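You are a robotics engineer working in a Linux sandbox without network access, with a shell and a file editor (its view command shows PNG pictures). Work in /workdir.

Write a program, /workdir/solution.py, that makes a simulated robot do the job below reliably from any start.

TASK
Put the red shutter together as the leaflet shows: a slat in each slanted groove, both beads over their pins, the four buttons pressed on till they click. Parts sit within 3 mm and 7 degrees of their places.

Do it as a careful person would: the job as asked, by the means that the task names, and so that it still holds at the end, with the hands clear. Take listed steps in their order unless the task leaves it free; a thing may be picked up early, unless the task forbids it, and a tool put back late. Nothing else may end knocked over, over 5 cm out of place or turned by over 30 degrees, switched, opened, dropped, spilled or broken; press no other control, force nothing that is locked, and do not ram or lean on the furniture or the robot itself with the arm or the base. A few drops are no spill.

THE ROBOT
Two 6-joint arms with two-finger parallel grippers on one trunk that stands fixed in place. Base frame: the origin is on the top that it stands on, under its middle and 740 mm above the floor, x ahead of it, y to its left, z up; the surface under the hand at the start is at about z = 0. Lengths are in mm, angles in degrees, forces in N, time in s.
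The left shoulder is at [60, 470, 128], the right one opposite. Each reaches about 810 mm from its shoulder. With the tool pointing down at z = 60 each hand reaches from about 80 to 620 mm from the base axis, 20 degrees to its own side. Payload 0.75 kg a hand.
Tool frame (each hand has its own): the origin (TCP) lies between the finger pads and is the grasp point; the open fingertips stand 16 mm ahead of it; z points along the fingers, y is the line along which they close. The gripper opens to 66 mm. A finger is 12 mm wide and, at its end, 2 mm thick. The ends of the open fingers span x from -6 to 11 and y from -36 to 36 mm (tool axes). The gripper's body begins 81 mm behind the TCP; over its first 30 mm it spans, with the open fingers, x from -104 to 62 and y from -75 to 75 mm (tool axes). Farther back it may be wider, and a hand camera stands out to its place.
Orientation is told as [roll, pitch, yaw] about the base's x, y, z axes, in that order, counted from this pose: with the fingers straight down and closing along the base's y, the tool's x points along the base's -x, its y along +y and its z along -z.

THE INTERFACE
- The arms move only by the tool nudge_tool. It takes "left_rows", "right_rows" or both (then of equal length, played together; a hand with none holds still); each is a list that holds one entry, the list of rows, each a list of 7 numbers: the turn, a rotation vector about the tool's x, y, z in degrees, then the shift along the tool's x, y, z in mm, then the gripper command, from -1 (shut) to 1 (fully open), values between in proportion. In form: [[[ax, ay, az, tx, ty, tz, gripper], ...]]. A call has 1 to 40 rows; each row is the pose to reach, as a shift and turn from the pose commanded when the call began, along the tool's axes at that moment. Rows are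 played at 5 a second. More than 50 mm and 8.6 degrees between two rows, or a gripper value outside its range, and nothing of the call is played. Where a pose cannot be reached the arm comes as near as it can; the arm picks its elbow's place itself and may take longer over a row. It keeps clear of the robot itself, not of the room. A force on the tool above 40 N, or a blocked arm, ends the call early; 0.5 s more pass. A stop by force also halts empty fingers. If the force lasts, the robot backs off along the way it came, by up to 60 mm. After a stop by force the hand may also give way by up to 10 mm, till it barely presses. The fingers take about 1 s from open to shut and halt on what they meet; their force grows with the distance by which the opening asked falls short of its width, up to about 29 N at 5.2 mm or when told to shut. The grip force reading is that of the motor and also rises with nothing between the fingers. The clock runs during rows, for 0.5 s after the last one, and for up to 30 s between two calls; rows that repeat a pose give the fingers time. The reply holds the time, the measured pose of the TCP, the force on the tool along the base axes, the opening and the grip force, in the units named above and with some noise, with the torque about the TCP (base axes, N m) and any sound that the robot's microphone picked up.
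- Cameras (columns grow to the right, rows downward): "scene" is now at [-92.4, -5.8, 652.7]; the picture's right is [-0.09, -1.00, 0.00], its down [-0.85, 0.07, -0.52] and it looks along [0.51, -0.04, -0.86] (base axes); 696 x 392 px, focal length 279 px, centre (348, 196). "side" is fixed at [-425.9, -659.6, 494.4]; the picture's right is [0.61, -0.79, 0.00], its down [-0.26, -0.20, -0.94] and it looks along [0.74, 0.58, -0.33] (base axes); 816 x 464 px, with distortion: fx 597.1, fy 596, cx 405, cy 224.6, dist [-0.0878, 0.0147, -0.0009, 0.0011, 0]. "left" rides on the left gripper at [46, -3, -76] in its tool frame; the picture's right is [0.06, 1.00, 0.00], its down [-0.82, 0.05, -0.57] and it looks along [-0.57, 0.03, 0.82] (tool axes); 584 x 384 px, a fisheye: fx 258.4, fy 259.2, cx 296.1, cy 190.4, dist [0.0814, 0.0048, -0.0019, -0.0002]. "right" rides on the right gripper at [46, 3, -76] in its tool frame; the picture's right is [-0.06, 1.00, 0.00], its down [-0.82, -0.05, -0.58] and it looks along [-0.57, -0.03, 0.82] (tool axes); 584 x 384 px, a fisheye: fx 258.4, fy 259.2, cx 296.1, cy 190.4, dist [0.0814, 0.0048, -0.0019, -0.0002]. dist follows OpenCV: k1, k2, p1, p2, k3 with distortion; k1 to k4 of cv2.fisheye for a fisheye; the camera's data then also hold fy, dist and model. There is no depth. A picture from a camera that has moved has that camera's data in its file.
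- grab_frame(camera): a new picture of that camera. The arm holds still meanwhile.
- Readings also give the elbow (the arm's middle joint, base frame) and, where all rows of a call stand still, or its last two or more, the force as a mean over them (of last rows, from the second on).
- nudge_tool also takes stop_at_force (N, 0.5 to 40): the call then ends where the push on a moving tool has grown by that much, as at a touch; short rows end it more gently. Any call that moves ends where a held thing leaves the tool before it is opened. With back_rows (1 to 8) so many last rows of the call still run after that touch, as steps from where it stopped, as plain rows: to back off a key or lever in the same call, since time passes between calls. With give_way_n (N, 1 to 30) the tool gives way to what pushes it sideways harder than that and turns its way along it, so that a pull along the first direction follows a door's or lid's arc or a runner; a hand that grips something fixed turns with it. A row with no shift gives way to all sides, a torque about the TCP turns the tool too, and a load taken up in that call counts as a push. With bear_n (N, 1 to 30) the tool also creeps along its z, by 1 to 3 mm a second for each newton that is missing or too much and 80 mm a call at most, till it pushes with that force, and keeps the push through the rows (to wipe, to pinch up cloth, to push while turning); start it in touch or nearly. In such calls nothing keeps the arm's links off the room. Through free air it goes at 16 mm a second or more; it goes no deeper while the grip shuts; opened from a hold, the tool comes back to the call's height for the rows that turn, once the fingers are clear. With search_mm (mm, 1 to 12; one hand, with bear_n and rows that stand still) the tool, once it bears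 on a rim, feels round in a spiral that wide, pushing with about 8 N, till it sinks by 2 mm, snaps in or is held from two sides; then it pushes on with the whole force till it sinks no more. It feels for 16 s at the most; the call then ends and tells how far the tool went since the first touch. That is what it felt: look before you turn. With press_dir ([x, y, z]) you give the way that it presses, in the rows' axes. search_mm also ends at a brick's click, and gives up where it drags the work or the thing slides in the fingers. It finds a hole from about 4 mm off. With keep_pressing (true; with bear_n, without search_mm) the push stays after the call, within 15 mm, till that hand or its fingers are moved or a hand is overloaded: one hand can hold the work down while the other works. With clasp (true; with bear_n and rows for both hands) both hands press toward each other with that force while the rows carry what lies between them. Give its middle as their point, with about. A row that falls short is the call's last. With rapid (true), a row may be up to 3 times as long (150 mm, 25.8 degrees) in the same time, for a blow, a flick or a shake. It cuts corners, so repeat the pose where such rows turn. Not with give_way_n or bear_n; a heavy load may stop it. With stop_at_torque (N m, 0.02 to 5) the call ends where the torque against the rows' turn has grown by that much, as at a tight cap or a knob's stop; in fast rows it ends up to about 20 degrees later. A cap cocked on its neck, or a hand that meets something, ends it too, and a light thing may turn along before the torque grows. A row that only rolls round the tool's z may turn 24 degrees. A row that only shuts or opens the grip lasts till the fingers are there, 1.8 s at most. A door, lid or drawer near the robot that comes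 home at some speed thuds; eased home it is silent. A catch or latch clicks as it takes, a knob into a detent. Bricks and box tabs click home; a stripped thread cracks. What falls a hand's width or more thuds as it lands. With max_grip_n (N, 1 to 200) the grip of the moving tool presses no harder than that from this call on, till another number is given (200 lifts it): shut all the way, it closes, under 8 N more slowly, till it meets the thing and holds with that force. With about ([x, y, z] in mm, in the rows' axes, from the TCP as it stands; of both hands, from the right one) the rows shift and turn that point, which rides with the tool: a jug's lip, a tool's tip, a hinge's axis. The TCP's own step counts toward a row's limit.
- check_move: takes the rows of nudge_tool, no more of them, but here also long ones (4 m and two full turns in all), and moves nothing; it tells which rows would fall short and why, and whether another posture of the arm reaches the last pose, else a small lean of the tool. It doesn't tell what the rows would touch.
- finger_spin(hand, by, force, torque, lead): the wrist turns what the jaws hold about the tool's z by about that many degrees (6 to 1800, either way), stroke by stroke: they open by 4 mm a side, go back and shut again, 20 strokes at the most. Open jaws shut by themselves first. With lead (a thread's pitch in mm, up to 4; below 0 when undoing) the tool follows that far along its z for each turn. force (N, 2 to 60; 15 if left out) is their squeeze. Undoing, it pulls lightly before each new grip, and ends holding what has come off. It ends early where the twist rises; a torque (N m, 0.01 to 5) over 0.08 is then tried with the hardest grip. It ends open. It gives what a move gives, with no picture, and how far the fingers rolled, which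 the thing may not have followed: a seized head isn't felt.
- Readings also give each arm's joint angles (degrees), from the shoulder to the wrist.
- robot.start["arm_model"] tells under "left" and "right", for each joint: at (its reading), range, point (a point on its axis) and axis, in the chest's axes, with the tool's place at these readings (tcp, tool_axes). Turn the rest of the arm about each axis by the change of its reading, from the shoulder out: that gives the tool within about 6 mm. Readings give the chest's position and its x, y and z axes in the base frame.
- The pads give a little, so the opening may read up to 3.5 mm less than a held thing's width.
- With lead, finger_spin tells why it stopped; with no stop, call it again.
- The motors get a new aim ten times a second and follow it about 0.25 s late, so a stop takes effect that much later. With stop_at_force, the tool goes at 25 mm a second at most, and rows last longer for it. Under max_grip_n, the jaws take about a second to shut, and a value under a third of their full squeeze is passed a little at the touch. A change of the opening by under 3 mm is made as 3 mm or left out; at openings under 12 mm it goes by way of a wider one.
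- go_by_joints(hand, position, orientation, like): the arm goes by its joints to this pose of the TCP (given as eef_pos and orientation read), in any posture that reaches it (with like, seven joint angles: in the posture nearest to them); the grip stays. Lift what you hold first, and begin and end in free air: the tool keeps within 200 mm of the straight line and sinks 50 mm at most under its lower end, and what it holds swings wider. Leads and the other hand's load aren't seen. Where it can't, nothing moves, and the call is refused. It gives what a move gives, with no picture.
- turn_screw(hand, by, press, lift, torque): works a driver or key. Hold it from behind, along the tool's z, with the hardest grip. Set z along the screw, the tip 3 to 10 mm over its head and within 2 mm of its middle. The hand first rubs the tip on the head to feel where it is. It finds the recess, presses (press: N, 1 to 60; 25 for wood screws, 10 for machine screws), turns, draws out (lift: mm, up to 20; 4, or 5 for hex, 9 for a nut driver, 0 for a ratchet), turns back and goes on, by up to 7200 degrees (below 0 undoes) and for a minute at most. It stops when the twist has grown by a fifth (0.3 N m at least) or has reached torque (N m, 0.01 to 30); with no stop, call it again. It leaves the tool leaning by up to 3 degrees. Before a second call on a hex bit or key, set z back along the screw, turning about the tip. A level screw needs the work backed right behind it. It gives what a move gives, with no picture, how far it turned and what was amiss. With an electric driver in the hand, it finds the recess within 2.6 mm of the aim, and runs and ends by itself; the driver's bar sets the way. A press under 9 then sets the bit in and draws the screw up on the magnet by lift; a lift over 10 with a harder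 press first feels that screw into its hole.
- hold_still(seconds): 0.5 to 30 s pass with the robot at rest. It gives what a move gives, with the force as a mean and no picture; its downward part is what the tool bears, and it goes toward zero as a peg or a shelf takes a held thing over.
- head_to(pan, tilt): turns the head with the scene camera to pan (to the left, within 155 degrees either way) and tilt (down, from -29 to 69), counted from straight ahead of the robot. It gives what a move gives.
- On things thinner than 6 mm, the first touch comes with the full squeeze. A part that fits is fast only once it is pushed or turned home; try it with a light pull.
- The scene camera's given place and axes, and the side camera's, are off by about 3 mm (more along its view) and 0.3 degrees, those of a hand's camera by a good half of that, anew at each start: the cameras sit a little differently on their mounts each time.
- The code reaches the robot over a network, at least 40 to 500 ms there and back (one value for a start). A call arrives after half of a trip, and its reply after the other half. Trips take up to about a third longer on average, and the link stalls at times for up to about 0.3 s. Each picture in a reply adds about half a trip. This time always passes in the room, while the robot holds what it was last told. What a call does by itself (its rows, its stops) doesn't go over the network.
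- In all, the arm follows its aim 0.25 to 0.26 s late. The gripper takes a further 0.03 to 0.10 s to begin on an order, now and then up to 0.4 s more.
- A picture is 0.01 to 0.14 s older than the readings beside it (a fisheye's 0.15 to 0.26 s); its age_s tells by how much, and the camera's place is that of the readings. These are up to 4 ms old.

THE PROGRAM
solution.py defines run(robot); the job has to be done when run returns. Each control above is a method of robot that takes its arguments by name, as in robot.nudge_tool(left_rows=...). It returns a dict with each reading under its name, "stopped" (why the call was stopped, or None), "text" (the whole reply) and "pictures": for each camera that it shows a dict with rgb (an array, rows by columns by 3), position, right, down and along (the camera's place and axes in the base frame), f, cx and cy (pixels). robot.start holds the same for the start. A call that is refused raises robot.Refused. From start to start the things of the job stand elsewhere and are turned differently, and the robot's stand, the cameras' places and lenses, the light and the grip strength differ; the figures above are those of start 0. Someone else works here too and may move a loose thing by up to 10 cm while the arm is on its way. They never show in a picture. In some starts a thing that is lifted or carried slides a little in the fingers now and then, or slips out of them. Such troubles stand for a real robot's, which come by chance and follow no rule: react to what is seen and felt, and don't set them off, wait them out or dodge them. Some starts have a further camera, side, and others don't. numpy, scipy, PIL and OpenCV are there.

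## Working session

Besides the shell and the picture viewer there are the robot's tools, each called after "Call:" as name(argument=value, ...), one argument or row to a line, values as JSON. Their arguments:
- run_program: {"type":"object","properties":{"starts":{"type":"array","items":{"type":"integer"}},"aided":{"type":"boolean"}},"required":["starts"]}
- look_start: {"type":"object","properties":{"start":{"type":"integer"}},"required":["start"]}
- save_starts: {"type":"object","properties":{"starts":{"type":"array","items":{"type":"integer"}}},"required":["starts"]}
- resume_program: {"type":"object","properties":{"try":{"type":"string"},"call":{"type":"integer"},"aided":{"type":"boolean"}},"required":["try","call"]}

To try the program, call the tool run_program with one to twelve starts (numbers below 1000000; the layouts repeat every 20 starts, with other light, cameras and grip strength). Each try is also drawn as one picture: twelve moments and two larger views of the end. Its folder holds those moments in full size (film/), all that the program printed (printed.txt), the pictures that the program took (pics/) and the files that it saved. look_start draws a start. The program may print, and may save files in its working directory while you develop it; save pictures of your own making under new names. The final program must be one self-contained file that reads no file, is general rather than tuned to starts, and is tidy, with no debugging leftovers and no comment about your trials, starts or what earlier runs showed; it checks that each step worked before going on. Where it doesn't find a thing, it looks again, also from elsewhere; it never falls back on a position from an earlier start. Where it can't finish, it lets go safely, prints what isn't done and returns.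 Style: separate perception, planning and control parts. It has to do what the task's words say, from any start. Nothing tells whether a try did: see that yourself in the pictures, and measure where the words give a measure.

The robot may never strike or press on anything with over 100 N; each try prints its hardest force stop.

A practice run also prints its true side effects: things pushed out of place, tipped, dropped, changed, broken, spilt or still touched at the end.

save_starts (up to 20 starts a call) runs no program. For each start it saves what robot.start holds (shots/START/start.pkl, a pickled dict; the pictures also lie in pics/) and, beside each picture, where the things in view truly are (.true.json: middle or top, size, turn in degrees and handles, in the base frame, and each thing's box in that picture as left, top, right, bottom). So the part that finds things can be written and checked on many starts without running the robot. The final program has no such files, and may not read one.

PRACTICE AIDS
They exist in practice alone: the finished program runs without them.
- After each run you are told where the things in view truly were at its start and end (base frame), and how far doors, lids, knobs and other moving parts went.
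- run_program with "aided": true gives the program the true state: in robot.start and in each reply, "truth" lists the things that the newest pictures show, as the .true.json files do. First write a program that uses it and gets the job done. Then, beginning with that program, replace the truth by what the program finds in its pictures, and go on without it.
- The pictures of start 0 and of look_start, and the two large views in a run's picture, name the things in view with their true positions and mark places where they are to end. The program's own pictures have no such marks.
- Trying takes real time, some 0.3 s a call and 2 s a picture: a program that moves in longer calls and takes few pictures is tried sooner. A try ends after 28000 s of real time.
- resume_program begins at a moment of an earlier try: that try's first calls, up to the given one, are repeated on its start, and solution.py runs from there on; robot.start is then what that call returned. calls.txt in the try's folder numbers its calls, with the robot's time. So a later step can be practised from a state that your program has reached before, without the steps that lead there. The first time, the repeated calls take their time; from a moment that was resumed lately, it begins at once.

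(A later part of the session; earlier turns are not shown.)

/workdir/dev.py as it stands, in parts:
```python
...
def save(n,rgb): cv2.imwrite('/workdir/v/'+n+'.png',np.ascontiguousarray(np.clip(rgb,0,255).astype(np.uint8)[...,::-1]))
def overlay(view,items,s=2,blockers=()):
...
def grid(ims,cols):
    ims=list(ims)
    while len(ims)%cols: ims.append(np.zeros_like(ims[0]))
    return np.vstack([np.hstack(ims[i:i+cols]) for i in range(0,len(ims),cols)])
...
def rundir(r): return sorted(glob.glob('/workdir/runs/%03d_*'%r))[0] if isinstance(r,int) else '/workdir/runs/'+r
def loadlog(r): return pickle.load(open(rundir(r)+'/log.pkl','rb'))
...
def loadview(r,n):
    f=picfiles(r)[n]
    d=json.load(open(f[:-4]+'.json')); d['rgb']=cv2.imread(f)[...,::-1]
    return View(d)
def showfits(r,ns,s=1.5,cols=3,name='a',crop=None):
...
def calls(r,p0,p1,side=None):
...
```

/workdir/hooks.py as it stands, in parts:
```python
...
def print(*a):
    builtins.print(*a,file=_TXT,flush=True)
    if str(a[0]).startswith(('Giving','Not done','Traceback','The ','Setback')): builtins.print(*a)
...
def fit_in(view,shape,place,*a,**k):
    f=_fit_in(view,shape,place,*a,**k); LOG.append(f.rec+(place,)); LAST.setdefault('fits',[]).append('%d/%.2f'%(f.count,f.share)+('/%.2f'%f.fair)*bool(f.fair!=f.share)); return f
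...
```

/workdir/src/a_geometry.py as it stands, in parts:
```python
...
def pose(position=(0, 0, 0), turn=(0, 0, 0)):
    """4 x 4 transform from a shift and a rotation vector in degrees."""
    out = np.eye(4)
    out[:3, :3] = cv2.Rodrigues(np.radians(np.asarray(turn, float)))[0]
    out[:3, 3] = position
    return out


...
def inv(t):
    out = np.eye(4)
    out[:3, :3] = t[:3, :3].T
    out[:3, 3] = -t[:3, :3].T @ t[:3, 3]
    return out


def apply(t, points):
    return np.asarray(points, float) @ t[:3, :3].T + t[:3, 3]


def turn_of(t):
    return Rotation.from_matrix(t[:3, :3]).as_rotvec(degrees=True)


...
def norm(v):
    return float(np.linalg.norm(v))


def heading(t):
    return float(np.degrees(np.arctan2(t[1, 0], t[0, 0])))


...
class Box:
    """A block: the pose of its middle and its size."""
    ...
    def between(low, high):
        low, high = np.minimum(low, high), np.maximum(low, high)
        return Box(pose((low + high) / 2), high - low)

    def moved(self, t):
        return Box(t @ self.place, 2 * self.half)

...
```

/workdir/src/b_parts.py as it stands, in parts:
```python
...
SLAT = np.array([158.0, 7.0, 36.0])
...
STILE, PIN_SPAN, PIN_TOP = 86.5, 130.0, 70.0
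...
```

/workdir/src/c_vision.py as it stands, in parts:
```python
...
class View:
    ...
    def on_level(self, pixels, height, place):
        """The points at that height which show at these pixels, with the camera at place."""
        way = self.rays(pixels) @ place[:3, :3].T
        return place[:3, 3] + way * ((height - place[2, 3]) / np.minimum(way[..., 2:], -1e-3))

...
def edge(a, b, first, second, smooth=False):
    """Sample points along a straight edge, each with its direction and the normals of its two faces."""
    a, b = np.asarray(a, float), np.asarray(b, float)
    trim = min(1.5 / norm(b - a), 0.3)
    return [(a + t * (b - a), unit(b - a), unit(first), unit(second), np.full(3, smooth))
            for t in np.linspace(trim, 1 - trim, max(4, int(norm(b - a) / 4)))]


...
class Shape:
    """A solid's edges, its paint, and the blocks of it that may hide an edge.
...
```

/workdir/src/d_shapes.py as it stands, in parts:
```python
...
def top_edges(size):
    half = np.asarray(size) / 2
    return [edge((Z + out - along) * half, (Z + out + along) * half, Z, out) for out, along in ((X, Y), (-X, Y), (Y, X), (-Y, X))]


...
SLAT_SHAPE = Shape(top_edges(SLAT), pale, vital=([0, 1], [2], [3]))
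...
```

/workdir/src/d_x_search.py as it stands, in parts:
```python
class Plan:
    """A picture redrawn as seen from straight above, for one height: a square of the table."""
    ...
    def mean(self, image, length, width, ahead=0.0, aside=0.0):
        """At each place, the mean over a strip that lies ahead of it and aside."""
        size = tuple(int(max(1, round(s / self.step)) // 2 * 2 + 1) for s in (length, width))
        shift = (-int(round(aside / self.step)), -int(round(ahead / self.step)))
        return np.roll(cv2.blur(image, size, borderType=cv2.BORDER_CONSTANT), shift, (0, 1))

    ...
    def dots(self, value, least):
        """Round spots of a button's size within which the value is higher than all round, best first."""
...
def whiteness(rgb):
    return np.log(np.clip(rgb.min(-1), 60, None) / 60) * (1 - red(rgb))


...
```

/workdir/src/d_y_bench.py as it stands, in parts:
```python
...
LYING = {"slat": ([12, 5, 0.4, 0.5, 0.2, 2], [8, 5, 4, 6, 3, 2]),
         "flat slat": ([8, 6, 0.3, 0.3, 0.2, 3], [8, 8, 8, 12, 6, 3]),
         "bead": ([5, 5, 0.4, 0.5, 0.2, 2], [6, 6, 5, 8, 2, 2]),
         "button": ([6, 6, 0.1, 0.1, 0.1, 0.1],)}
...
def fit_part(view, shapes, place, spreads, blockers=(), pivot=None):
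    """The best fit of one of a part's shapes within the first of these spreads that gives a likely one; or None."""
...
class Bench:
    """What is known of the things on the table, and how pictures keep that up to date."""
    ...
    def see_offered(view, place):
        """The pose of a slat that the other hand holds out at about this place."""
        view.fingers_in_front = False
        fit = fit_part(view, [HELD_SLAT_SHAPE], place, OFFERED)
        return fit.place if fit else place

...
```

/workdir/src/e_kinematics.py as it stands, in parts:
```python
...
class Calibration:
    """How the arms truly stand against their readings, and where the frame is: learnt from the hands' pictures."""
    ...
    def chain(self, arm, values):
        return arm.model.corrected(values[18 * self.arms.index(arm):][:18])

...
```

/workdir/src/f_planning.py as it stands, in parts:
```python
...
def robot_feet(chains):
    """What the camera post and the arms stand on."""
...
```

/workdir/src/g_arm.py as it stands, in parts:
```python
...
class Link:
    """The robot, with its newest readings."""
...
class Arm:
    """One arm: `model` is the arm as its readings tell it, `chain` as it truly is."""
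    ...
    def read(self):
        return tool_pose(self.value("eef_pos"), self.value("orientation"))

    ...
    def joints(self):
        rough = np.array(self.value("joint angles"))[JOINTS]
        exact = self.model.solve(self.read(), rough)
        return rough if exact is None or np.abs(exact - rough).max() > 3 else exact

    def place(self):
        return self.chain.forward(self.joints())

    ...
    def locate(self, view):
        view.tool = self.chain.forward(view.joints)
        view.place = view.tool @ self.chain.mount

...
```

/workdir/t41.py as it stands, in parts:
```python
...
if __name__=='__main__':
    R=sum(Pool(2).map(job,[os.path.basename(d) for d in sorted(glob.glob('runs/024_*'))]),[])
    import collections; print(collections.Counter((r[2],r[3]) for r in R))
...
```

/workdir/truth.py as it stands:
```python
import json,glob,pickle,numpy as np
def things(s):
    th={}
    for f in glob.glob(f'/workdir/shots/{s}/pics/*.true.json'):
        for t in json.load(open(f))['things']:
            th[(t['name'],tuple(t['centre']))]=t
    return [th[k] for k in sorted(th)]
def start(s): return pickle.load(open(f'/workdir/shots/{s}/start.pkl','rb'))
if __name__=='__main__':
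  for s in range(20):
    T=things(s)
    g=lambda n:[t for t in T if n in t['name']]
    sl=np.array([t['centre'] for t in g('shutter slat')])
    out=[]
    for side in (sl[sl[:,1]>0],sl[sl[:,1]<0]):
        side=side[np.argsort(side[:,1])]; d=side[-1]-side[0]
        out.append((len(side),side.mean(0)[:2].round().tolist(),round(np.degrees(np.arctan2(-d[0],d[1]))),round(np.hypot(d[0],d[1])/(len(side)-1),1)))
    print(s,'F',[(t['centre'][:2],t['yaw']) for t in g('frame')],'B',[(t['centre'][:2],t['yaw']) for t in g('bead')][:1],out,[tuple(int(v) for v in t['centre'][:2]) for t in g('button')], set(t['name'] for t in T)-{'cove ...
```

```bash
cd /workdir && python3 -c "
from dev import *
r='026_start29'
for l in loadlog(r):
    if l[0]=='fit' and l[1] in (12,19,56,58) and l[3]=='SLAT_SHAPE': 
        p=l[12]@l[9]; print(l[1],l[5],l[10],round(l[11],2),p[:3,3].round(1),turn_of(p).round(1),'from',l[-1][:3,3].round(1),round(heading(l[-1])))
"
```

```text
12 [12, 5, 0.4, 0.5, 0.2, 2] 52 0.74 [ 437.1 -344.7   25.2] [ 0.8  0.5 28.4] from [ 408.9 -361.8   24. ] 27
12 [8, 5, 4, 6, 3, 2] 52 0.74 [ 437.4 -344.9   25.2] [-0.1 -0.6 28.4] from [ 408.9 -361.8   24. ] 27
12 [12, 5, 0.4, 0.5, 0.2, 2] 57 0.61 [ 453.5 -375.6   24. ] [-0.   0.  27.7] from [ 426.6 -389.9   24. ] 27
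12 [12, 5, 0.4, 0.5, 0.2, 2] 46 0.7 [ 395.7 -337.1   23.6] [ 0.7  0.2 28. ] from [ 403.9 -325.7   24. ] 27
12 [12, 5, 0.4, 0.5, 0.2, 2] 4 0.2 [ 561.8 -589.    24.6] [-0.5  0.2 22.8] from [ 555.3 -579.7   24. ] 21
12 [8, 5, 4, 6, 3, 2] 5 0.21 [ 545.4 -574.2   32.3] [-15.1  -6.6  16. ] from [ 555.3 -579.7   24. ] 21
12 [12, 5, 0.4, 0.5, 0.2, 2] 7 0.34 [ 542.9 -223.8   24.9] [-1.3 -0.5 19.3] from [ 549.1 -230.2   24. ] 24
12 [8, 5, 4, 6, 3, 2] 11 0.25 [ 541.8 -244.4   23.7] [ 9.3 -4.8 28.4] from [ 549.1 -230.2   24. ] 24
12 [12, 5, 0.4, 0.5, 0.2, 2] 5 0.21 [ 512.  -540.1   24. ] [-0.   0.  63.2] from [ 513.1 -540.4   24. ] 63
12 [8, 5, 4, 6, 3, 2] 5 0.21 [ 509.3 -535.    16.7] [ 4.6  2.3 62.1] from [ 513.1 -540.4   24. ] 63
12 [12, 5, 0.4, 0.5, 0.2, 2] 5 0.21 [ 535.2 -569.6   24.6] [-0.5  0.1 40.7] from [ 528. -561.   24.] 39
12 [8, 5, 4, 6, 3, 2] 5 0.21 [ 528.1 -561.7   23.5] [ 0.1  0.1 38.9] from [ 528. -561.   24.] 39
12 [12, 5, 0.4, 0.5, 0.2, 2] 0 0.0 [ 467.1 -573.9   24. ] [  0.  -0. -39.] from [ 467.1 -573.9   24. ] -39
12 [8, 5, 4, 6, 3, 2] 0 0.0 [ 467.1 -573.9   24. ] [  0.  -0. -39.] from [ 467.1 -573.9   24. ] -39
12 [12, 5, 0.4, 0.5, 0.2, 2] 5 0.26 [ 453.5 -479.    23.2] [-0.2  0.4 23.5] from [ 460.7 -471.4   24. ] 21
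12 [8, 5, 4, 6, 3, 2] 5 0.26 [ 455.6 -476.7   19.7] [-5.4 -4.5 18.3] from [ 460.7 -471.4   24. ] 21
12 [12, 5, 0.4, 0.5, 0.2, 2] 5 0.26 [ 470.  -502.5   23.3] [ 0.4  0.1 43.8] from [ 473.8 -504.3   24. ] 45
12 [8, 5, 4, 6, 3, 2] 5 0.26 [ 463.6 -495.9   24.5] [-1.3  0.5 42.5] from [ 473.8 -504.3   24. ] 45
19 [12, 5, 0.4, 0.5, 0.2, 2] 30 0.67 [ 438.1 -344.7   24. ] [ 0.  -0.  27.2] from [ 451.  -339.3   24. ] 27
19 [8, 5, 4, 6, 3, 2] 33 0.71 [ 437.9 -345.5   28.6] [ 1.3 -2.  26.8] from [ 451.  -339.3   24. ] 27
19 [12, 5, 0.4, 0.5, 0.2, 2] 16 0.18 [ 536.1 -369.5   24.3] [-0.8  0.  26.8] from [ 556.4 -361.2   24. ] 24
19 [8, 5, 4, 6, 3, 2] 14 0.2 [ 565.5 -364.8   19.6] [-22.7   5.   25.4] from [ 556.4 -361.2   24. ] 24
19 [12, 5, 0.4, 0.5, 0.2, 2] 10 0.2 [ 625.5 -164.1   24.6] [ 0.3  0.3 32.4] from [ 634.6 -139.9   24. ] 33
19 [8, 5, 4, 6, 3, 2] 19 0.23 [ 646.6 -110.5   34.8] [ -5.3 -13.7  38.4] from [ 634.6 -139.9   24. ] 33
19 [12, 5, 0.4, 0.5, 0.2, 2] 4 0.2 [ 569.7 -320.9   24.1] [-0.1  0.1  6.3] from [ 569.  -336.5   24. ] 9
19 [8, 5, 4, 6, 3, 2] 5 0.16 [ 564.  -336.8   25.8] [-12.7 -12.1  12.1] from [ 569.  -336.5   24. ] 9
19 [12, 5, 0.4, 0.5, 0.2, 2] 5 0.22 [ 293.4 -270.3   24.4] [ 1.1 -0.1 18.3] from [ 282.4 -273.1   24. ] 24
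19 [8, 5, 4, 6, 3, 2] 6 0.23 [ 296.3 -276.    24.1] [-0.2 -1.6 22. ] from [ 282.4 -273.1   24. ] 24
19 [12, 5, 0.4, 0.5, 0.2, 2] 9 0.3 [ 627.7 -408.3   24. ] [ 0.   0.  53.8] from [ 629.1 -405.9   24. ] 54
19 [8, 5, 4, 6, 3, 2] 10 0.25 [ 642.6 -410.3   20. ] [-22.5  -0.7  54.6] from [ 629.1 -405.9   24. ] 54
19 [12, 5, 0.4, 0.5, 0.2, 2] 6 0.22 [ 694.9 -512.3   24.8] [ -0.7  -0.5 -11.1] from [ 661.1 -516.7   24. ] -15
19 [8, 5, 4, 6, 3, 2] 1 0.08 [ 676.2 -515.3   19.9] [  1.9  -8.2 -11.4] from [ 661.1 -516.7   24. ] -15
19 [12, 5, 0.4, 0.5, 0.2, 2] 11 0.17 [ 689.4 -416.9   23.9] [  0.2  -0.8 -72.7] from [ 703.1 -424.6   24. ] -78
19 [8, 5, 4, 6, 3, 2] 41 0.36 [ 687.3 -432.    16.8] [ -7.8  24.4 -76.5] from [ 703.1 -424.6   24. ] -78
56 [12, 5, 0.4, 0.5, 0.2, 2] 36 0.28 [ 409.7 -321.1   24. ] [-0.   0.  27.3] from [ 367.2 -343.2   24. ] 24
56 [8, 5, 4, 6, 3, 2] 33 0.39 [ 342.7 -356.4   39.7] [-2.7 -8.4 29. ] from [ 367.2 -343.2   24. ] 24
56 [12, 5, 0.4, 0.5, 0.2, 2] 27 0.42 [ 548.6 -259.1   24.4] [ 1.1 -0.3  1.4] from [ 544.3 -249.8   24. ] 9
56 [8, 5, 4, 6, 3, 2] 28 0.28 [ 551.2 -254.6   26.8] [17.3 -2.9  0.9] from [ 544.3 -249.8   24. ] 9
56 [12, 5, 0.4, 0.5, 0.2, 2] 11 0.34 [ 331.  -407.2   23. ] [ 1.4  0.6 12.1] from [ 362.7 -405.5   24. ] 12
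56 [8, 5, 4, 6, 3, 2] 15 0.31 [ 356.3 -409.5   15.6] [-1.6  6.6 15.5] from [ 362.7 -405.5   24. ] 12
56 [12, 5, 0.4, 0.5, 0.2, 2] 8 0.23 [ 609.  -297.3   24. ] [ -0.   0. -75.] from [ 607.8 -294.3   24. ] -75
56 [8, 5, 4, 6, 3, 2] 43 0.5 [ 622.1 -289.7   26.2] [  4.4   6.8 -79.2] from [ 607.8 -294.3   24. ] -75
56 [12, 5, 0.4, 0.5, 0.2, 2] 7 0.28 [ 566.7 -246.    23. ] [  1.5   0.  -35.5] from [ 584.6 -268.6   24. ] -36
56 [8, 5, 4, 6, 3, 2] 9 0.3 [ 567.1 -273.    29.9] [  5.8   2.9 -37.7] from [ 584.6 -268.6   24. ] -36
56 [12, 5, 0.4, 0.5, 0.2, 2] 10 0.37 [ 582.6 -277.4   23.9] [ -0.4  -0.  -53.4] from [ 589.2 -292.4   24. ] -51
56 [8, 5, 4, 6, 3, 2] 10 0.37 [ 582.7 -278.    21.8] [ -6.2   2.3 -54.5] from [ 589.2 -292.4   24. ] -51
56 [12, 5, 0.4, 0.5, 0.2, 2] 6 0.27 [ 581.4 -448.5   24.6] [ 0.3  0.4 52.8] from [ 587.4 -415.2   24. ] 54
56 [8, 5, 4, 6, 3, 2] 5 0.21 [ 580.3 -428.5   25.9] [ 0.4  0.8 54.2] from [ 587.4 -415.2   24. ] 54
56 [12, 5, 0.4, 0.5, 0.2, 2] 9 0.2 [ 511.8 -334.    25.5] [ 0.2 -0.5 62.4] from [ 526.3 -298.5   24. ] 57
56 [8, 5, 4, 6, 3, 2] 8 0.23 [ 529.9 -300.3   19.3] [ 7.5  4.7 56.3] from [ 526.3 -298.5   24. ] 57
56 [12, 5, 0.4, 0.5, 0.2, 2] 7 0.22 [ 563.2 -284.9   24. ] [ -0.    0.  -54.5] from [ 580.3 -310.5   24. ] -54
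56 [8, 5, 4, 6, 3, 2] 7 0.22 [ 562.9 -285.1   24.4] [ -0.1   0.5 -54.4] from [ 580.3 -310.5   24. ] -54
56 [12, 5, 0.4, 0.5, 0.2, 2] 8 0.29 [ 608.5 -447.6   24. ] [ 0.8  0.  76.4] from [ 603.6 -425.2   24. ] 72
56 [8, 5, 4, 6, 3, 2] 43 0.5 [ 610.3 -411.7   33.2] [ 3.4 17.3 72.3] from [ 603.6 -425.2   24. ] 72
58 [12, 5, 0.4, 0.5, 0.2, 2] 67 0.68 [ 450.2 -367.6   23.5] [ 0.4 -0.5 28.4] from [ 428.7 -384.8   24. ] 27
58 [12, 5, 0.4, 0.5, 0.2, 2] 64 0.83 [ 420.8 -315.7   24.2] [-0.1 -0.2 27.8] from [ 404.7 -324.6   24. ] 27
58 [12, 5, 0.4, 0.5, 0.2, 2] 35 0.67 [ 469.4 -406.5   23.1] [-0.9 -0.4 26.7] from [ 443.  -419.6   24. ] 27
58 [8, 5, 4, 6, 3, 2] 53 0.79 [ 419.2 -428.    38. ] [ -5.9 -10.3  30.8] from [ 443.  -419.6   24. ] 27
```

```bash
cd /workdir && cp -r src bak/src_026 && cat > t44.py <<'E'
# proposals in hand pictures
from dev import *
def bench_for(r):
    start,S=pickle.load(open(rundir(r)+'/snaps.pkl','rb')); S=S[0]
    B=Bench.__new__(Bench); B.frame=S['frame']; B.leaflet=Box(*S['leaflet']); B.parts=[]; B.stands=[]; B.arms=[]
    class R: pass
    R.start=start
    link=Link(R); arms=[Arm(link,s) for s in('left','right')]
    B.feet=robot_feet([a.chain for a in arms]); B.arms=arms
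    return B,arms
def view_for(r,n,arms):
    start,S=pickle.load(open(rundir(r)+'/snaps.pkl','rb'))
    L=loadlog(r); v=loadview(r,n); c=[l[2] for l in L if l[0]=='pic' and l[1]==n][0]
    call=[l for l in L if l[0]=='call' and l[1]==c][0]; cam=call[3]['camera']
    if cam=='scene': return v,None
    s=([s for s in S if s['p']<=n] or S[:1])[-1]
    arm=arms[cam=='right']; C=Calibration(arms,s['first']); arm.chain=C.chain(arm,s['values'])
    for l in L:
        if l[0]=='call' and l[1]<=c: arm.link.reading.update(l[4])
    v.joints=arm.joints(); arm.locate(v); return v,arm
if __name__=='__main__':
    r='026_start29'; B,arms=bench_for(r)
    for n in (45,46,47,48,135,143,144):
        v,arm=view_for(r,n,arms); near=v.on_level(v.centre,8,v.place)
        plan=Plan(v,near,460,10,1.5,[B.leaflet]+B.feet+[Box.between((-104, -204, 0), (104, 204, PIN_TOP)).moved(B.frame)])
        print(n,[(round(float(s),2),p[:2,3].round().tolist()) for s,p in plan.dots(whiteness(plan.rgb),0.08)])
E
python3 t44.py
```

```text
45 [(0.46, [219.0, 280.0]), (0.34, [144.0, 216.0]), (0.29, [180.0, 63.0]), (0.21, [322.0, 204.0]), (0.18, [480.0, 361.0]), (0.18, [484.0, 322.0]), (0.17, [165.0, 124.0]), (0.17, [487.0, 283.0]), (0.17, [474.0, 399.0]), (0.17, [490.0, 244.0]), (0.16, [288.0, 289.0]), (0.15, [117.0, 85.0]), (0.15, [285.0, 322.0]), (0.15, [291.0, 258.0]), (0.13, [280.0, 354.0]), (0.12, [213.0, 136.0]), (0.11, [375.0, 415.0]), (0.11, [171.0, 522.0]), (0.1, [139.0, 127.0]), (0.09, [501.0, 484.0]), (0.09, [427.0, 214.0]), (0.09, [477.0, 471.0]), (0.08, [537.0, 504.0]), (0.08, [238.0, 198.0]), (0.08, [270.0, 520.0])]
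46 [(0.5, [176.0, 27.0]), (0.4, [71.0, -91.0]), (0.38, [13.0, 147.0]), (0.38, [176.0, 53.0]), (0.36, [178.0, 81.0]), (0.35, [26.0, 92.0]), (0.34, [20.0, 114.0]), (0.34, [16.0, -312.0]), (0.33, [80.0, 125.0]), (0.31, [158.0, 126.0]), (0.3, [169.0, -252.0]), (0.3, [32.0, -247.0]), (0.3, [169.0, -228.0]), (0.29, [149.0, -256.0]), (0.25, [133.0, 107.0]), (0.16, [164.0, -159.0]), (0.15, [166.0, -184.0]), (0.14, [131.0, 6.0]), (0.13, [131.0, 48.0]), (0.13, [115.0, -105.0]), (0.12, [110.0, -145.0]), (0.11, [115.0, -73.0]), (0.1, [172.0, -22.0]), (0.08, [-73.0, -208.0]), (0.08, [170.0, -54.0])]
47 [(0.58, [72.0, -95.0]), (0.45, [81.0, 127.0]), (0.36, [139.0, 209.0]), (0.22, [165.0, 119.0]), (0.19, [328.0, 205.0]), (0.18, [-14.0, 281.0]), (0.17, [283.0, 284.0]), (0.14, [181.0, 23.0]), (0.1, [105.0, -85.0]), (0.1, [111.0, 50.0]), (0.1, [205.0, 176.0]), (0.09, [105.0, -20.0]), (0.09, [-8.0, 74.0]), (0.08, [204.0, 127.0])]
48 [(0.46, [173.0, -186.0]), (0.45, [173.0, -153.0]), (0.29, [218.0, -246.0]), (0.28, [245.0, -358.0]), (0.26, [155.0, -253.0]), (0.24, [221.0, -175.0]), (0.17, [358.0, -312.0]), (0.15, [127.0, -142.0]), (0.14, [299.0, -601.0]), (0.13, [265.0, -259.0]), (0.13, [277.0, -513.0]), (0.11, [290.0, -568.0]), (0.1, [172.0, -418.0]), (0.1, [341.0, -271.0]), (0.09, [367.0, -259.0]), (0.09, [292.0, -445.0]), (0.09, [299.0, -286.0]), (0.09, [341.0, -462.0])]
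135 [(0.33, [152.0, -182.0]), (0.24, [245.0, -359.0]), (0.18, [355.0, -312.0]), (0.15, [268.0, -255.0]), (0.12, [209.0, -234.0]), (0.11, [220.0, -170.0]), (0.1, [167.0, -410.0]), (0.09, [349.0, -269.0]), (0.08, [292.0, -287.0])]
143 [(0.46, [303.0, -262.0]), (0.32, [352.0, -358.0]), (0.28, [246.0, -357.0]), (0.13, [282.0, -580.0]), (0.1, [213.0, -246.0])]
144 [(0.35, [168.0, -182.0]), (0.28, [245.0, -360.0]), (0.23, [291.0, -425.0]), (0.21, [440.0, -264.0]), (0.2, [359.0, -308.0]), (0.19, [300.0, -255.0]), (0.12, [156.0, -77.0]), (0.11, [155.0, -50.0]), (0.11, [416.0, -275.0]), (0.11, [209.0, -231.0]), (0.09, [174.0, -423.0]), (0.08, [347.0, -260.0])]
```

```bash
cd /workdir && cat > t45.py <<'E'
from t44 import *
r='026_start29'; L=loadlog(r); ims=[]
def crop(v,items,box,s=4):
    im=overlay(v,items,s); return im[box[1]*s:box[3]*s,box[0]*s:box[2]*s]
v=loadview(r,12); ls=[l for l in L if l[0]=='fit' and l[1]==12 and l[3]=='SLAT_SHAPE']
v.place=ls[0][12]
ims.append(crop(v,[(SLAT_SHAPE,l[9]) for l in (ls[0],ls[2],ls[3])],(230,10,400,200)))
items=[]
for c in ((421,-315.5),(437,-345),(453,-375.5),(469,-406)):
    f=fit_in(v,SLAT_SHAPE,pose((*c,24),(0,0,28)),[2,2,.4,.5,.2,1],(3,2)); items.append((SLAT_SHAPE,f.seen)); print(f.count,f.share,f.fair,f.place[:3,3])
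ims.append(crop(v,items,(230,10,400,200)))
save('a',grid(ims,2))
E
python3 t45.py
```

```text
41 0.5269230769230769 0.0 [ 420.96 -314.84   24.01]
45 0.5153846153846154 0.0 [ 437.17 -344.72   24.01]
57 0.6076923076923076 0.7596153846153846 [ 453.5  -375.53   24.01]
64 0.6615384615384615 0.8700187969924812 [ 469.69 -405.35   24.01]
```

View /workdir/v/a.png

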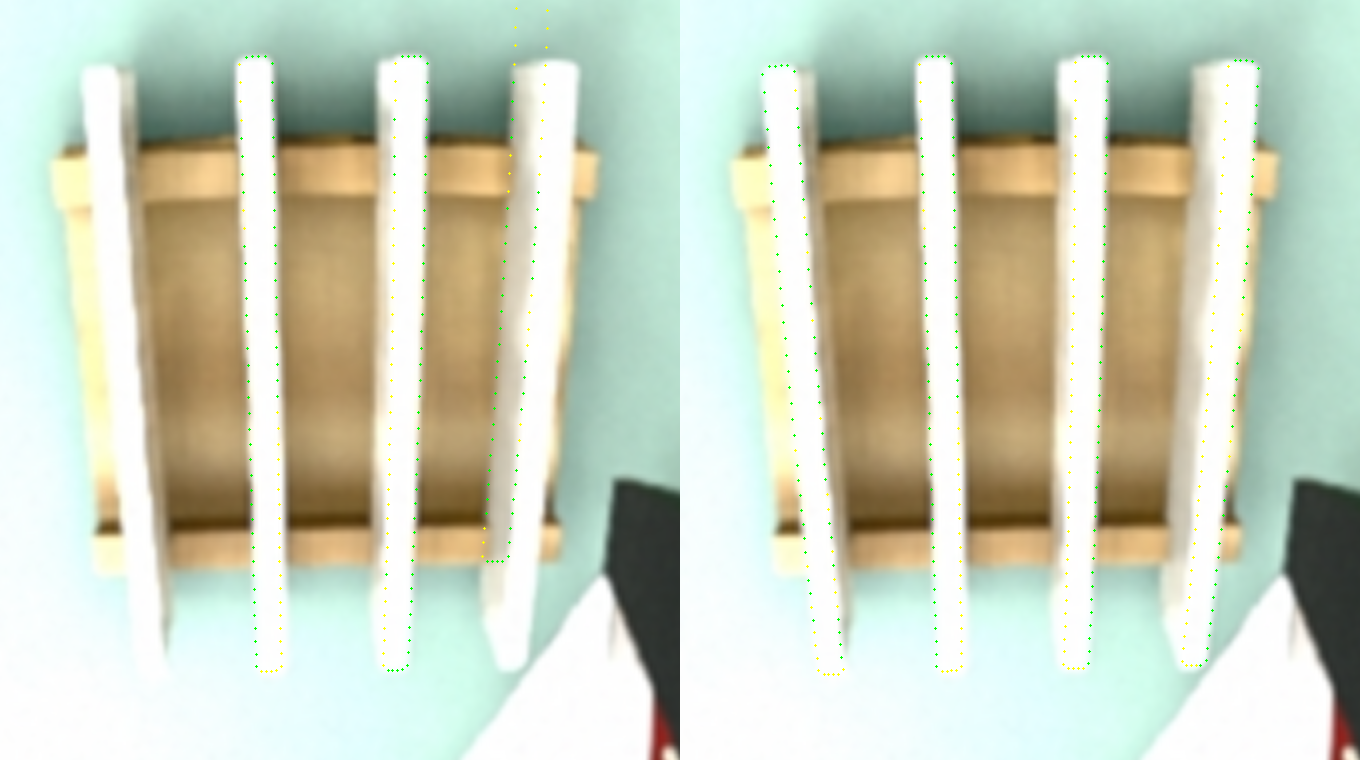

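```bash
cd /workdir && cat > t46.py <<'E'
# loose standing slats: logged guesses against truth, for shape variants
from dev import *
import truth,time,collections
from multiprocessing import Pool
def foot_edges(size):
    half=np.asarray(size)/2
    return [edge((side-Z-X)*half,(side-Z+X)*half,side,-Z,True) for side in (Y,-Y)]
VAR={'old':SLAT_SHAPE,'foot':Shape(top_edges(SLAT)+foot_edges(SLAT),pale,vital=([0,1],[2,4],[3,5]))}
def job(a):
    r,name=a; shape=VAR[name]
    k=int(r.split('start')[1])%20; T=[t for t in truth.things(k) if 'slat' in t['name']]
    C=np.array([t['centre'] for t in T]); L=loadlog(r); out=[]
    first_take=next(l[1] for l in L if l[0]=='fit' and l[3] in('HELD_SLAT_SHAPE',))
    G=[(l[12]@l[9])[:3,3] for l in L if l[0]=='fit' and l[3]=='SLAT_SHAPE' and l[11]>.8 and l[1]<(first_take if 'start29' not in r else 90) and abs((l[12]@l[9])[2,3]-24)<1.5]
    D=np.array([g-C[np.argmin(np.linalg.norm(C-g,axis=1))] for g in G]); G=np.array(G)
    for s in (1,-1): C[C[:,1]*s>0]+=np.median(D[G[:,1]*s>0],0)
    seen=set()
    for l in L:
        if l[0]=='fit' and l[3]=='SLAT_SHAPE' and l[2]!='scene' and abs(l[-1][2,3]-24)<2 and abs(l[-1][2,2])>.99 and l[1]<(first_take if 'start29' not in r else 75 if '026' in r else 60):
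            key=(l[1],*l[-1][:3,3].round())
            if key in seen: continue
            seen.add(key)
            v=loadview(r,l[1]); v.place=l[12]; g=l[-1]; bl=[Box(v.place@a,b) for a,b in l[8]]
            d0=apply(inv(g),C); d0=d0[np.argmin(np.abs(d0*[.2,1,1]).max(1))]
            near=abs(d0[0])<45 and abs(d0[1])<9
            if not near and l[11]<.45: continue
            for i,sp in enumerate(LYING['slat']):
                f=fit_part(v,[shape],g,[sp],bl)
                if f: break
            if f:
                d=apply(inv(f.place),C); d=d[np.argmin(np.abs(d*[.2,1,1]).max(1))]
                out.append((r,l[1],'ok' if np.abs(d).max()<3.5 else 'BAD',i,d0.round(),d.round(1),f.count,round(f.share,2),round(f.fair,2),round(l[11],2)))
            else: out.append((r,l[1],'MISSED' if near else 'none',9,d0.round(),round(l[11],2)))
    return out
if __name__=='__main__':
  for name in sys.argv[1:]:
    R=sum(Pool(2).map(job,[(os.path.basename(d),name) for d in sorted(glob.glob('runs/024_*')+glob.glob('runs/026_*'))]),[])
    print(name,collections.Counter((r[2],r[3]) for r in R),'mean fair',np.mean([r[8] for r in R if r[2]=='ok']),np.percentile([r[8] for r in R if r[2]=='ok'],[2,10]))
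    for r in R:
        if r[2] in('BAD','MISSED') or r[3]==1: print(*r)
E
time python3 t46.py old foot
```

```text
old Counter({('ok', 0): 174, ('none', 9): 64, ('BAD', 0): 8, ('MISSED', 9): 8, ('BAD', 1): 4, ('ok', 1): 3}) mean fair 0.9506214689265537 [0.79 0.84]
024_start21 12 BAD 0 [ 1.  1. -0.] [12.1  0.1 -0. ] 71 0.92 0.92 0.99
024_start25 12 BAD 0 [20.  1. -0.] [13.3  0.4 -0. ] 68 1.0 1.0 0.93
024_start25 23 MISSED 9 [22.  5. -0.] 0.07
024_start27 12 BAD 0 [ 7.  0. -0.] [ 7.8  0.2 -0. ] 70 0.93 0.93 0.93
024_start29 18 BAD 1 [170. -29.   0.] [176.8 -19.7 -32. ] 36 0.59 0.7 0.59
024_start29 33 ok 1 [36.  7. -0.] [ 1.3  1.2 -2.9] 61 0.77 0.88 0.34
024_start29 34 ok 1 [-0.  1.  0.] [ 0.1  0.5 -1.5] 65 0.84 0.84 0.82
024_start29 39 MISSED 9 [-45.   3.   0.] 0.35
024_start29 50 MISSED 9 [39. -1.  0.] 0.42
024_start29 52 ok 1 [26.  1.  0.] [ 0.1  0.9 -1.6] 62 0.82 0.82 0.56
024_start29 58 MISSED 9 [-23.   1.   0.] 0.35
024_start29 58 BAD 0 [166. -28.   0.] [178.6 -24.5   0.3] 61 0.64 0.91 0.59
026_start25 12 BAD 0 [20.  1. -0.] [19.7  0.  -0. ] 66 0.92 0.92 0.92
026_start29 12 MISSED 9 [32.  2.  1.] 0.74
026_start29 12 BAD 0 [19.  2.  1.] [31.8  7.7  0.9] 46 0.7 0.75 0.7
026_start29 19 BAD 1 [-16.   1.   1.] [-1.6  0.8 -4. ] 33 0.71 0.71 0.67
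026_start29 55 MISSED 9 [32.  8.  1.] 0.41
026_start29 58 BAD 0 [26. -1.  1.] [-1.5 -6.9  1.1] 67 0.68 0.74 0.68
026_start29 58 BAD 1 [30.  2.  1.] [ 52.5  -2.9 -21.7] 53 0.79 0.79 0.67
026_start29 60 MISSED 9 [1. 1. 1.] 0.52
026_start29 60 MISSED 9 [35.  2.  1.] 0.46
026_start29 62 BAD 0 [34. -3.  1.] [32.6 -7.3  1.3] 57 0.7 0.8 0.7
026_start29 62 BAD 1 [30.  2.  1.] [48.8  0.8 -0.5] 45 0.71 0.71 0.6
foot Counter({('ok', 0): 184, ('none', 9): 63, ('BAD', 0): 6, ('MISSED', 9): 4, ('BAD', 1): 3, ('ok', 1): 1}) mean fair 0.8844864864864864 [0.72 0.77]
024_start21 12 BAD 0 [30.  2. -0.] [26.6 -0.1  0. ] 94 0.85 0.94 0.84
024_start21 12 BAD 0 [ 1.  1. -0.] [12.1 -0.2  0. ] 100 0.89 0.89 0.99
024_start25 12 BAD 0 [20.  1. -0.] [20.6  0.2 -0. ] 94 0.9 0.95 0.93
024_start25 23 MISSED 9 [22.  5. -0.] 0.07
024_start27 12 BAD 0 [ 7.  0. -0.] [14.6 -0.1 -0. ] 93 0.83 0.92 0.93
024_start29 18 BAD 1 [170. -29.   0.] [185.2 -37.1  41.7] 76 0.51 0.97 0.59
024_start29 38 BAD 1 [22. -0.  0.] [  4.4  -0.3 -10.9] 111 0.92 0.92 0.52
024_start29 39 BAD 1 [167. -29.   0.] [161.  -26.1   3.1] 96 0.73 0.89 0.64
024_start29 39 MISSED 9 [-45.   3.   0.] 0.35
024_start29 50 MISSED 9 [39. -1.  0.] 0.42
024_start29 58 BAD 0 [166. -28.   0.] [173.9 -24.4   0.5] 80 0.6 0.8 0.59
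026_start25 12 BAD 0 [20.  1. -0.] [20.  -0.2 -0. ] 94 0.91 0.91 0.92
026_start29 12 ok 1 [19.  2.  1.] [-1.3  0.1 -0.8] 75 0.7 0.72 0.7
026_start29 55 MISSED 9 [32.  8.  1.] 0.41
real	2m50.867s
user	5m21.493s
sys	0m0.895s
```

```bash
cd /workdir && python3 - <<'E'
s=open('t46.py').read()
s=s.replace("def job(a):","VAR['mid']=Shape(top_edges(SLAT)+foot_edges(SLAT*[.45,1,1]),pale,vital=([0,1],[2,4],[3,5]))\ndef job(a):")
open('t46.py','w').write(s)
E
time python3 t46.py mid
```

```text
mid Counter({('ok', 0): 188, ('none', 9): 63, ('BAD', 0): 6, ('MISSED', 9): 2, ('BAD', 1): 1, ('ok', 1): 1}) mean fair 0.8947089947089948 [0.73 0.77]
024_start21 12 BAD 0 [ 1.  1. -0.] [34.6 -0.   0. ] 72 0.81 0.89 0.99
024_start25 12 BAD 0 [20.  1. -0.] [13.5  0.2 -0. ] 84 0.98 0.98 0.93
024_start25 23 MISSED 9 [22.  5. -0.] 0.07
024_start27 12 BAD 0 [ 7.  0. -0.] [14.8  0.1 -0. ] 80 0.81 0.89 0.93
024_start29 18 BAD 0 [170. -29.   0.] [206.2 -42.6   4. ] 46 0.48 0.88 0.59
024_start29 39 BAD 1 [167. -29.   0.] [161.  -26.1   3. ] 79 0.76 0.93 0.64
024_start29 39 MISSED 9 [-45.   3.   0.] 0.35
024_start29 58 BAD 0 [166. -28.   0.] [209.1 -39.9   0.4] 58 0.78 0.89 0.59
026_start25 12 BAD 0 [20.  1. -0.] [20.3 -0.1 -0. ] 80 0.9 0.9 0.92
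026_start29 12 ok 1 [19.  2.  1.] [-1.4  0.1 -0.8] 61 0.75 0.76 0.7
real	1m28.563s
user	2m40.680s
sys	0m0.462s
```

```bash
cd /workdir && cat > t47.py <<'E'
from t46 import *
def job2(r):
    L=loadlog(r); out=[]; last={}
    held=[l[1] for l in L if l[0]=='fit' and l[3]=='HELD_SLAT_SHAPE']
    for l in L:
        if l[0]=='fit' and l[3]=='SLAT_SHAPE' and l[2]!='scene' and abs(l[-1][2,3]-24)<3 and abs(l[-1][2,2])>.99 and norm(l[4][:3,3])<175 and abs(l[4][0,3])<25 and l[1] not in last and l[1]+1 in held:
            last[l[1]]=1
            v=loadview(r,l[1]); v.place=l[12]; g=l[-1]; bl=[Box(v.place@a,b) for a,b in l[8]]
            a,b=[fit_part(v,[VAR[n]],g,LYING['slat'],bl) for n in('old','mid')]
            out.append((r,l[1],a and a.fair,b and b.fair,a and b and np.r_[(inv(a.place)@b.place)[:3,3],turn_of(inv(a.place)@b.place)]))
    return out
R=sum(Pool(2).map(job2,[os.path.basename(d) for d in sorted(glob.glob('runs/024_*')+glob.glob('runs/026_*'))]),[])
print(len(R),[r[:4] for r in R if not(r[2] and r[3])])
G=[r for r in R if r[2] and r[3]]
print(np.percentile([r[2] for r in G],[0,2,10,50]),np.percentile([r[3] for r in G],[0,2,10,50]),np.abs([r[4] for r in G]).max(0))
E
time python3 t47.py
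```

```text
137 []
[0.71 0.8  0.88 0.98] [0.76 0.8  0.86 0.97] [2.14 0.53 1.34 2.03 0.68 0.4 ]
real	0m13.314s
user	0m23.681s
sys	0m0.354s
```

```bash
cd /workdir && grep -n -B9 -A6 "Setback" runs/026_start25/log.txt | cut -c1-260; grep -h "stand d" runs/026_*/log.txt | awk '{print $3,$5}' | tr '\n' ';'
```

```text
15-   last [ 0.1 -0.8 17.6 -0.   0.2 -0. ] F [0.5, 1.0, 4.2]
16-   p25 seated -0.3 417/0.94 57/0.93
17-c77 p25 TAKE slat [ 282. -413.   24.] -> [  0. -76.  32.] right 0 t=187
18-   stand d -1.0 calls 3 F [-5.0, -8.1, 8.5]
19-   p27 held d [ 4.  -0.  -0.  -0.  -0.1  0.2] 52/0.81/0.82 
20-   above [-0.4 -0.3 46.5 -0.2  0.   0.2] right
21-   p28 stage [ 3.5  1.  31.7 -0.3 -0.3  0.6] F [0.1, -1.0, 5.1] d [-2.9 -0.  -0.3  0.3  0.1 -0.2] 50/0.63/0.82 
22-   p29 stage [ 3.2  1.3 22.1  0.2 -4.7  0.8] F [2.4, 0.3, 5.4] d [-0.3  0.2 -2.8 -0.2 -4.2 -0.2] 33/0.49/0.00 49/0.65/0.82 
23-   MISS
24:Setback: a slat missed its seat.
25-   stand d 0.1 calls 3 F [-3.5, -6.4, 10.5]
26-   p30 held d [-0.6 -0.1  0.7 -0.2  0.5  0.4] 58/0.81/0.85 
27-   above [-0.2  0.4 47.1 -0.2 -0.1 -0. ] right
28-   p31 stage [ 0.2 -0.1 31.4 -0.  -0.5  0.1] F [0.7, 0.0, 3.7] d [-0.   0.   0.  -0.1 -0.2 -0.1] 45/0.80/0.81 
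29-   p32 stage [ 0.4  0.3 18.8  0.2 -0.4  0.1] F [-3.4, -3.6, 0.8] d [-0.   0.1 -0.  -0.1 -0.1 -0.1] 46/0.82 
30-   last [ 0.4  0.3 18.8  0.2 -0.4  0.1] F [-3.4, -3.6, 0.8]
--
112-   stand d -0.0 calls 3 F [-1.0, -0.5, 16.3]
113-   p83 held d [ 0.1 -0.  -0.   0.   0.1 -0. ] 28/0.80 
114-   above [ 0.1  0.8 14.1  0.3  0.   0.1] right
115-   p84 stage [-0.1  0.3  2.1 -0.2 -0.9  0.4] F [2.1, 0.7, 3.6] d [-0.1 -0.   0.2  0.2 -0.8 -0.3] 22/0.73 
116-   last [-0.1  0.3  2.1 -0.2 -0.9  0.4] F [2.1, 0.7, 3.6]
117-   push 7.000000000000001 [380.0, -210.1, 91.4] [4.8, 3.7, 15.7]
118-  [355] nudge_tool  heard: snap
119-   push 12.000000000000002 [379.9, -210.6, 90.8] [0.4, 0.2, 19.2]
120-c356 p84 TAKE button [118. 275.   8.] -> [ 86. 130.  68.] left 0 t=786
121:Setback: a button is not where it was.
122-c361 p86 look button [118. 275.   0.] lacking 0
123-c361 p86 TAKE button [ 47. 229.   8.] -> [ 86. 130.  68.] left 0 t=801
124-   stand d -0.6 calls 3 F [1.9, -2.3, 13.6]
125-   p88 held d [0. 0. 0. 0. 0. 0.] 13/0.61 NOFIT
126-   above [ 0.2 -0.3 14.3 -0.  -0.2  0.1] left
127-   p89 stage [-0.1 -0.4  1.7 -0.  -0.1  0.1] F [-1.5, 2.7, 3.6] d [0. 0. 0. 0. 0. 0.] 4/0.50 NOFIT
--
136-   above [-0.   0.1 13.8  0.2  0.1  0. ] right
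137-   p92 stage [ 0.1 -0.3  2.1  0.1 -0.6 -0.1] F [2.5, 1.0, 5.4] d [ 0.1  0.3 -0.  -0.1 -0.5 -0.1] 18/0.78 
138-   last [ 0.1 -0.3  2.1  0.1 -0.6 -0.1] F [2.5, 1.0, 5.4]
139-   push 7.000000000000001 [209.1, -208.5, 91.2] [3.8, 6.0, 16.0]
140-   push 12.000000000000002 [208.9, -208.6, 91.0] [-0.5, -0.6, 19.0]
141-  [406] nudge_tool  heard: snap
142-   push 17.0 [209.3, -208.6, 90.2] [3.9, 5.5, 26.0]
143-c407 p92 TAKE button [-36. -98.   8.] -> [-86. 130.  68.] right 0 t=896
144-  [413] nudge_tool  right hand out of reach, approached as far as the arm can: row 4 (row 4: the arm would meet the robot's body; short by 30.0 mm and 0.0 degrees)
145:Setback: an arm was stopped on its way.
146-c413 p93  SET DOWN
147-   stand d 0.4 calls 5 F [0.0, 0.1, 11.8]
148-c421 p93 TAKE button [100.  80.   8.] -> [-86. 130.  68.] right 0 t=944
149-   stand d -0.2 calls 3 F [1.0, 1.5, 14.0]
150-   p95 held d [-1.3 -0.1 -0.   0.  -0.  -0. ] 19/0.87 
151-   above [-0.3  0.2 14.5  0.1 -0.   0.1] right
-0.7 3;-1.0 3;0.1 3;-0.7 3;-0.7 3;-1.0 3;-1.4 3;0.1 3;0.2 3;-1.4 4;-0.0 3;-0.6 3;-0.1 3;0.4 5;-0.2 3;1.6 3;-0.1 3;-0.6 3;-1.2 3;-0.8 3;-1.0 3;-1.6 4;-1.0 3;-0.5 3;-0.4 3;-0.8 3;-1.9 4;-1.0 3;-1.0 3;-1.1 3;-1.1 3;-0.7 3;-0.7 3;-1.0 3;-0.2 3;-0.6 3;0.3 3;-0.2 3;0.5 3;-0.2 3;-0.1 3;0.1 3;-1.1 3;-1.2 3;-1.1 3;-0.8 3;-1.2 3;-0.9 3;-0.7 3;-1.2 3;-1.2 4;-0.1 3;-0.3 3;-0.9 3;0.3 3;
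```

```bash
cd /workdir && python3 -c "
from t44 import *
r='026_start25'
calls(r,92,94)
showfits(r,[27,28,29,88],1.3,2)
"; grep -h "would meet" runs/02[1-6]*/log.txt runs/02[1-6]*/printed.txt | sort | uniq -c | cut -c1-220
```

```text
398 pic [92] {'camera': 'right'}
399 nudge_tool right 2 883.2 [213.1, -202.8, 80.0] [0.8, 28.2, 65.2] F [0.4, -1.1, 1.8] w 28.2 0.2 
400 nudge_tool right 9 885.5 [212.9, -201.9, 125.1] [0.8, 28.1, 65.1] F [0.1, -0.3, -4.8] w 28.2 0.0 
401 nudge_tool right 2 886.9 [212.8, -201.8, 125.9] [0.7, 28.1, 65.1] F [-0.4, -0.5, -4.6] w 0.0 25.3 
402 nudge_tool right 8 889.1 [209.9, -208.6, 95.7] [0.9, 28.0, 65.2] F [0.9, 1.9, 3.1] w 0.0 24.7 
403 nudge_tool right 6 890.9 [209.2, -208.3, 91.5] [0.9, 27.9, 65.1] F [1.7, 3.8, 9.9] w 0.0 24.8 
404 nudge_tool right 2 891.8 [209.1, -208.5, 91.2] [0.9, 27.9, 65.1] F [3.8, 6.0, 16.0] w 0.0 25.7 
405 nudge_tool right 2 892.8 [208.9, -208.6, 91.0] [1.0, 28.0, 65.1] F [-0.5, -0.6, 19.0] w 0.0 25.2 
406 nudge_tool right 2 893.8 [209.3, -208.6, 90.2] [1.0, 27.9, 65.1] F [3.9, 5.5, 26.0] w 0.0 25.1 
407 nudge_tool right 8 895.9 [209.3, -207.7, 129.7] [0.9, 27.8, 65.0] F [-0.2, 0.3, -4.5] w 0.0 24.9 
408 nudge_tool right 31 906.0 [-31.7, -99.5, 62.7] [1.8, 0.6, -134.6] F [1.3, -7.5, 0.9] w 30.1 0.1 
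409 pic [93] {'camera': 'right'}
410 nudge_tool right 9 908.7 [-33.6, -100.1, 13.6] [1.9, 0.6, -134.6] F [-0.4, 1.6, 3.0] w 30.1 0.1 
411 nudge_tool right 2 909.9 [-33.4, -99.9, 13.4] [1.8, 0.7, -134.5] F [-1.0, 2.4, 8.3] w 17.0 32.6 
412 nudge_tool right 9 912.2 [-33.7, -98.8, 63.7] [2.0, 0.6, -134.5] F [-0.3, -0.4, -5.0] w 17.0 33.1 
413 nudge_tool right 34 915.9 [-43.7, -63.3, 115.1] [1.7, 0.7, -134.5] F [1.7, -8.7, -2.2] w 17.0 33.0 
414 go_by_joints right  918.4 [-44.2, -62.4, 115.6] [1.6, 0.8, -134.5] F [-1.6, 7.2, 1.1] w 17.0 32.8 
415 nudge_tool right 40 929.1 [269.2, -466.1, 228.9] [-1.1, 0.8, 8.1] F [5.1, 0.9, 4.1] w 16.3 33.1 
416 nudge_tool right 23 934.3 [103.2, 77.4, 37.4] [-1.6, 1.3, 84.9] F [0.9, 2.6, 3.1] w 16.3 33.2 
417 nudge_tool right 11 937.1 [103.6, 78.1, 12.7] [-1.6, 1.3, 85.0] F [0.7, -0.1, 8.3] w 16.3 33.2 
418 nudge_tool right 6 938.9 [103.6, 78.1, 12.6] [-1.6, 1.0, 85.0] F [0.0, 0.1, 11.8] w 16.3 33.0 
419 nudge_tool right 5 940.5 [103.5, 78.6, 12.6] [-1.6, 1.1, 85.1] F [-0.9, -14.1, 0.2] w 16.3 32.4 
420 nudge_tool right 2 941.6 [103.5, 78.8, 12.7] [-1.6, 1.1, 85.1] F [-0.9, -11.0, 0.3] w 30.1 0.0 
421 nudge_tool right 9 944.0 [102.8, 79.6, 62.9] [-1.6, 1.1, 85.0] F [-0.4, -0.1, -5.9] w 30.1 0.0 
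422 pic [94] {'camera': 'right'}
      1   [413] nudge_tool  right hand out of reach, approached as far as the arm can: row 4 (row 4: the arm would meet the robot's body; short by 30.0 mm and 0.0 degrees)
```

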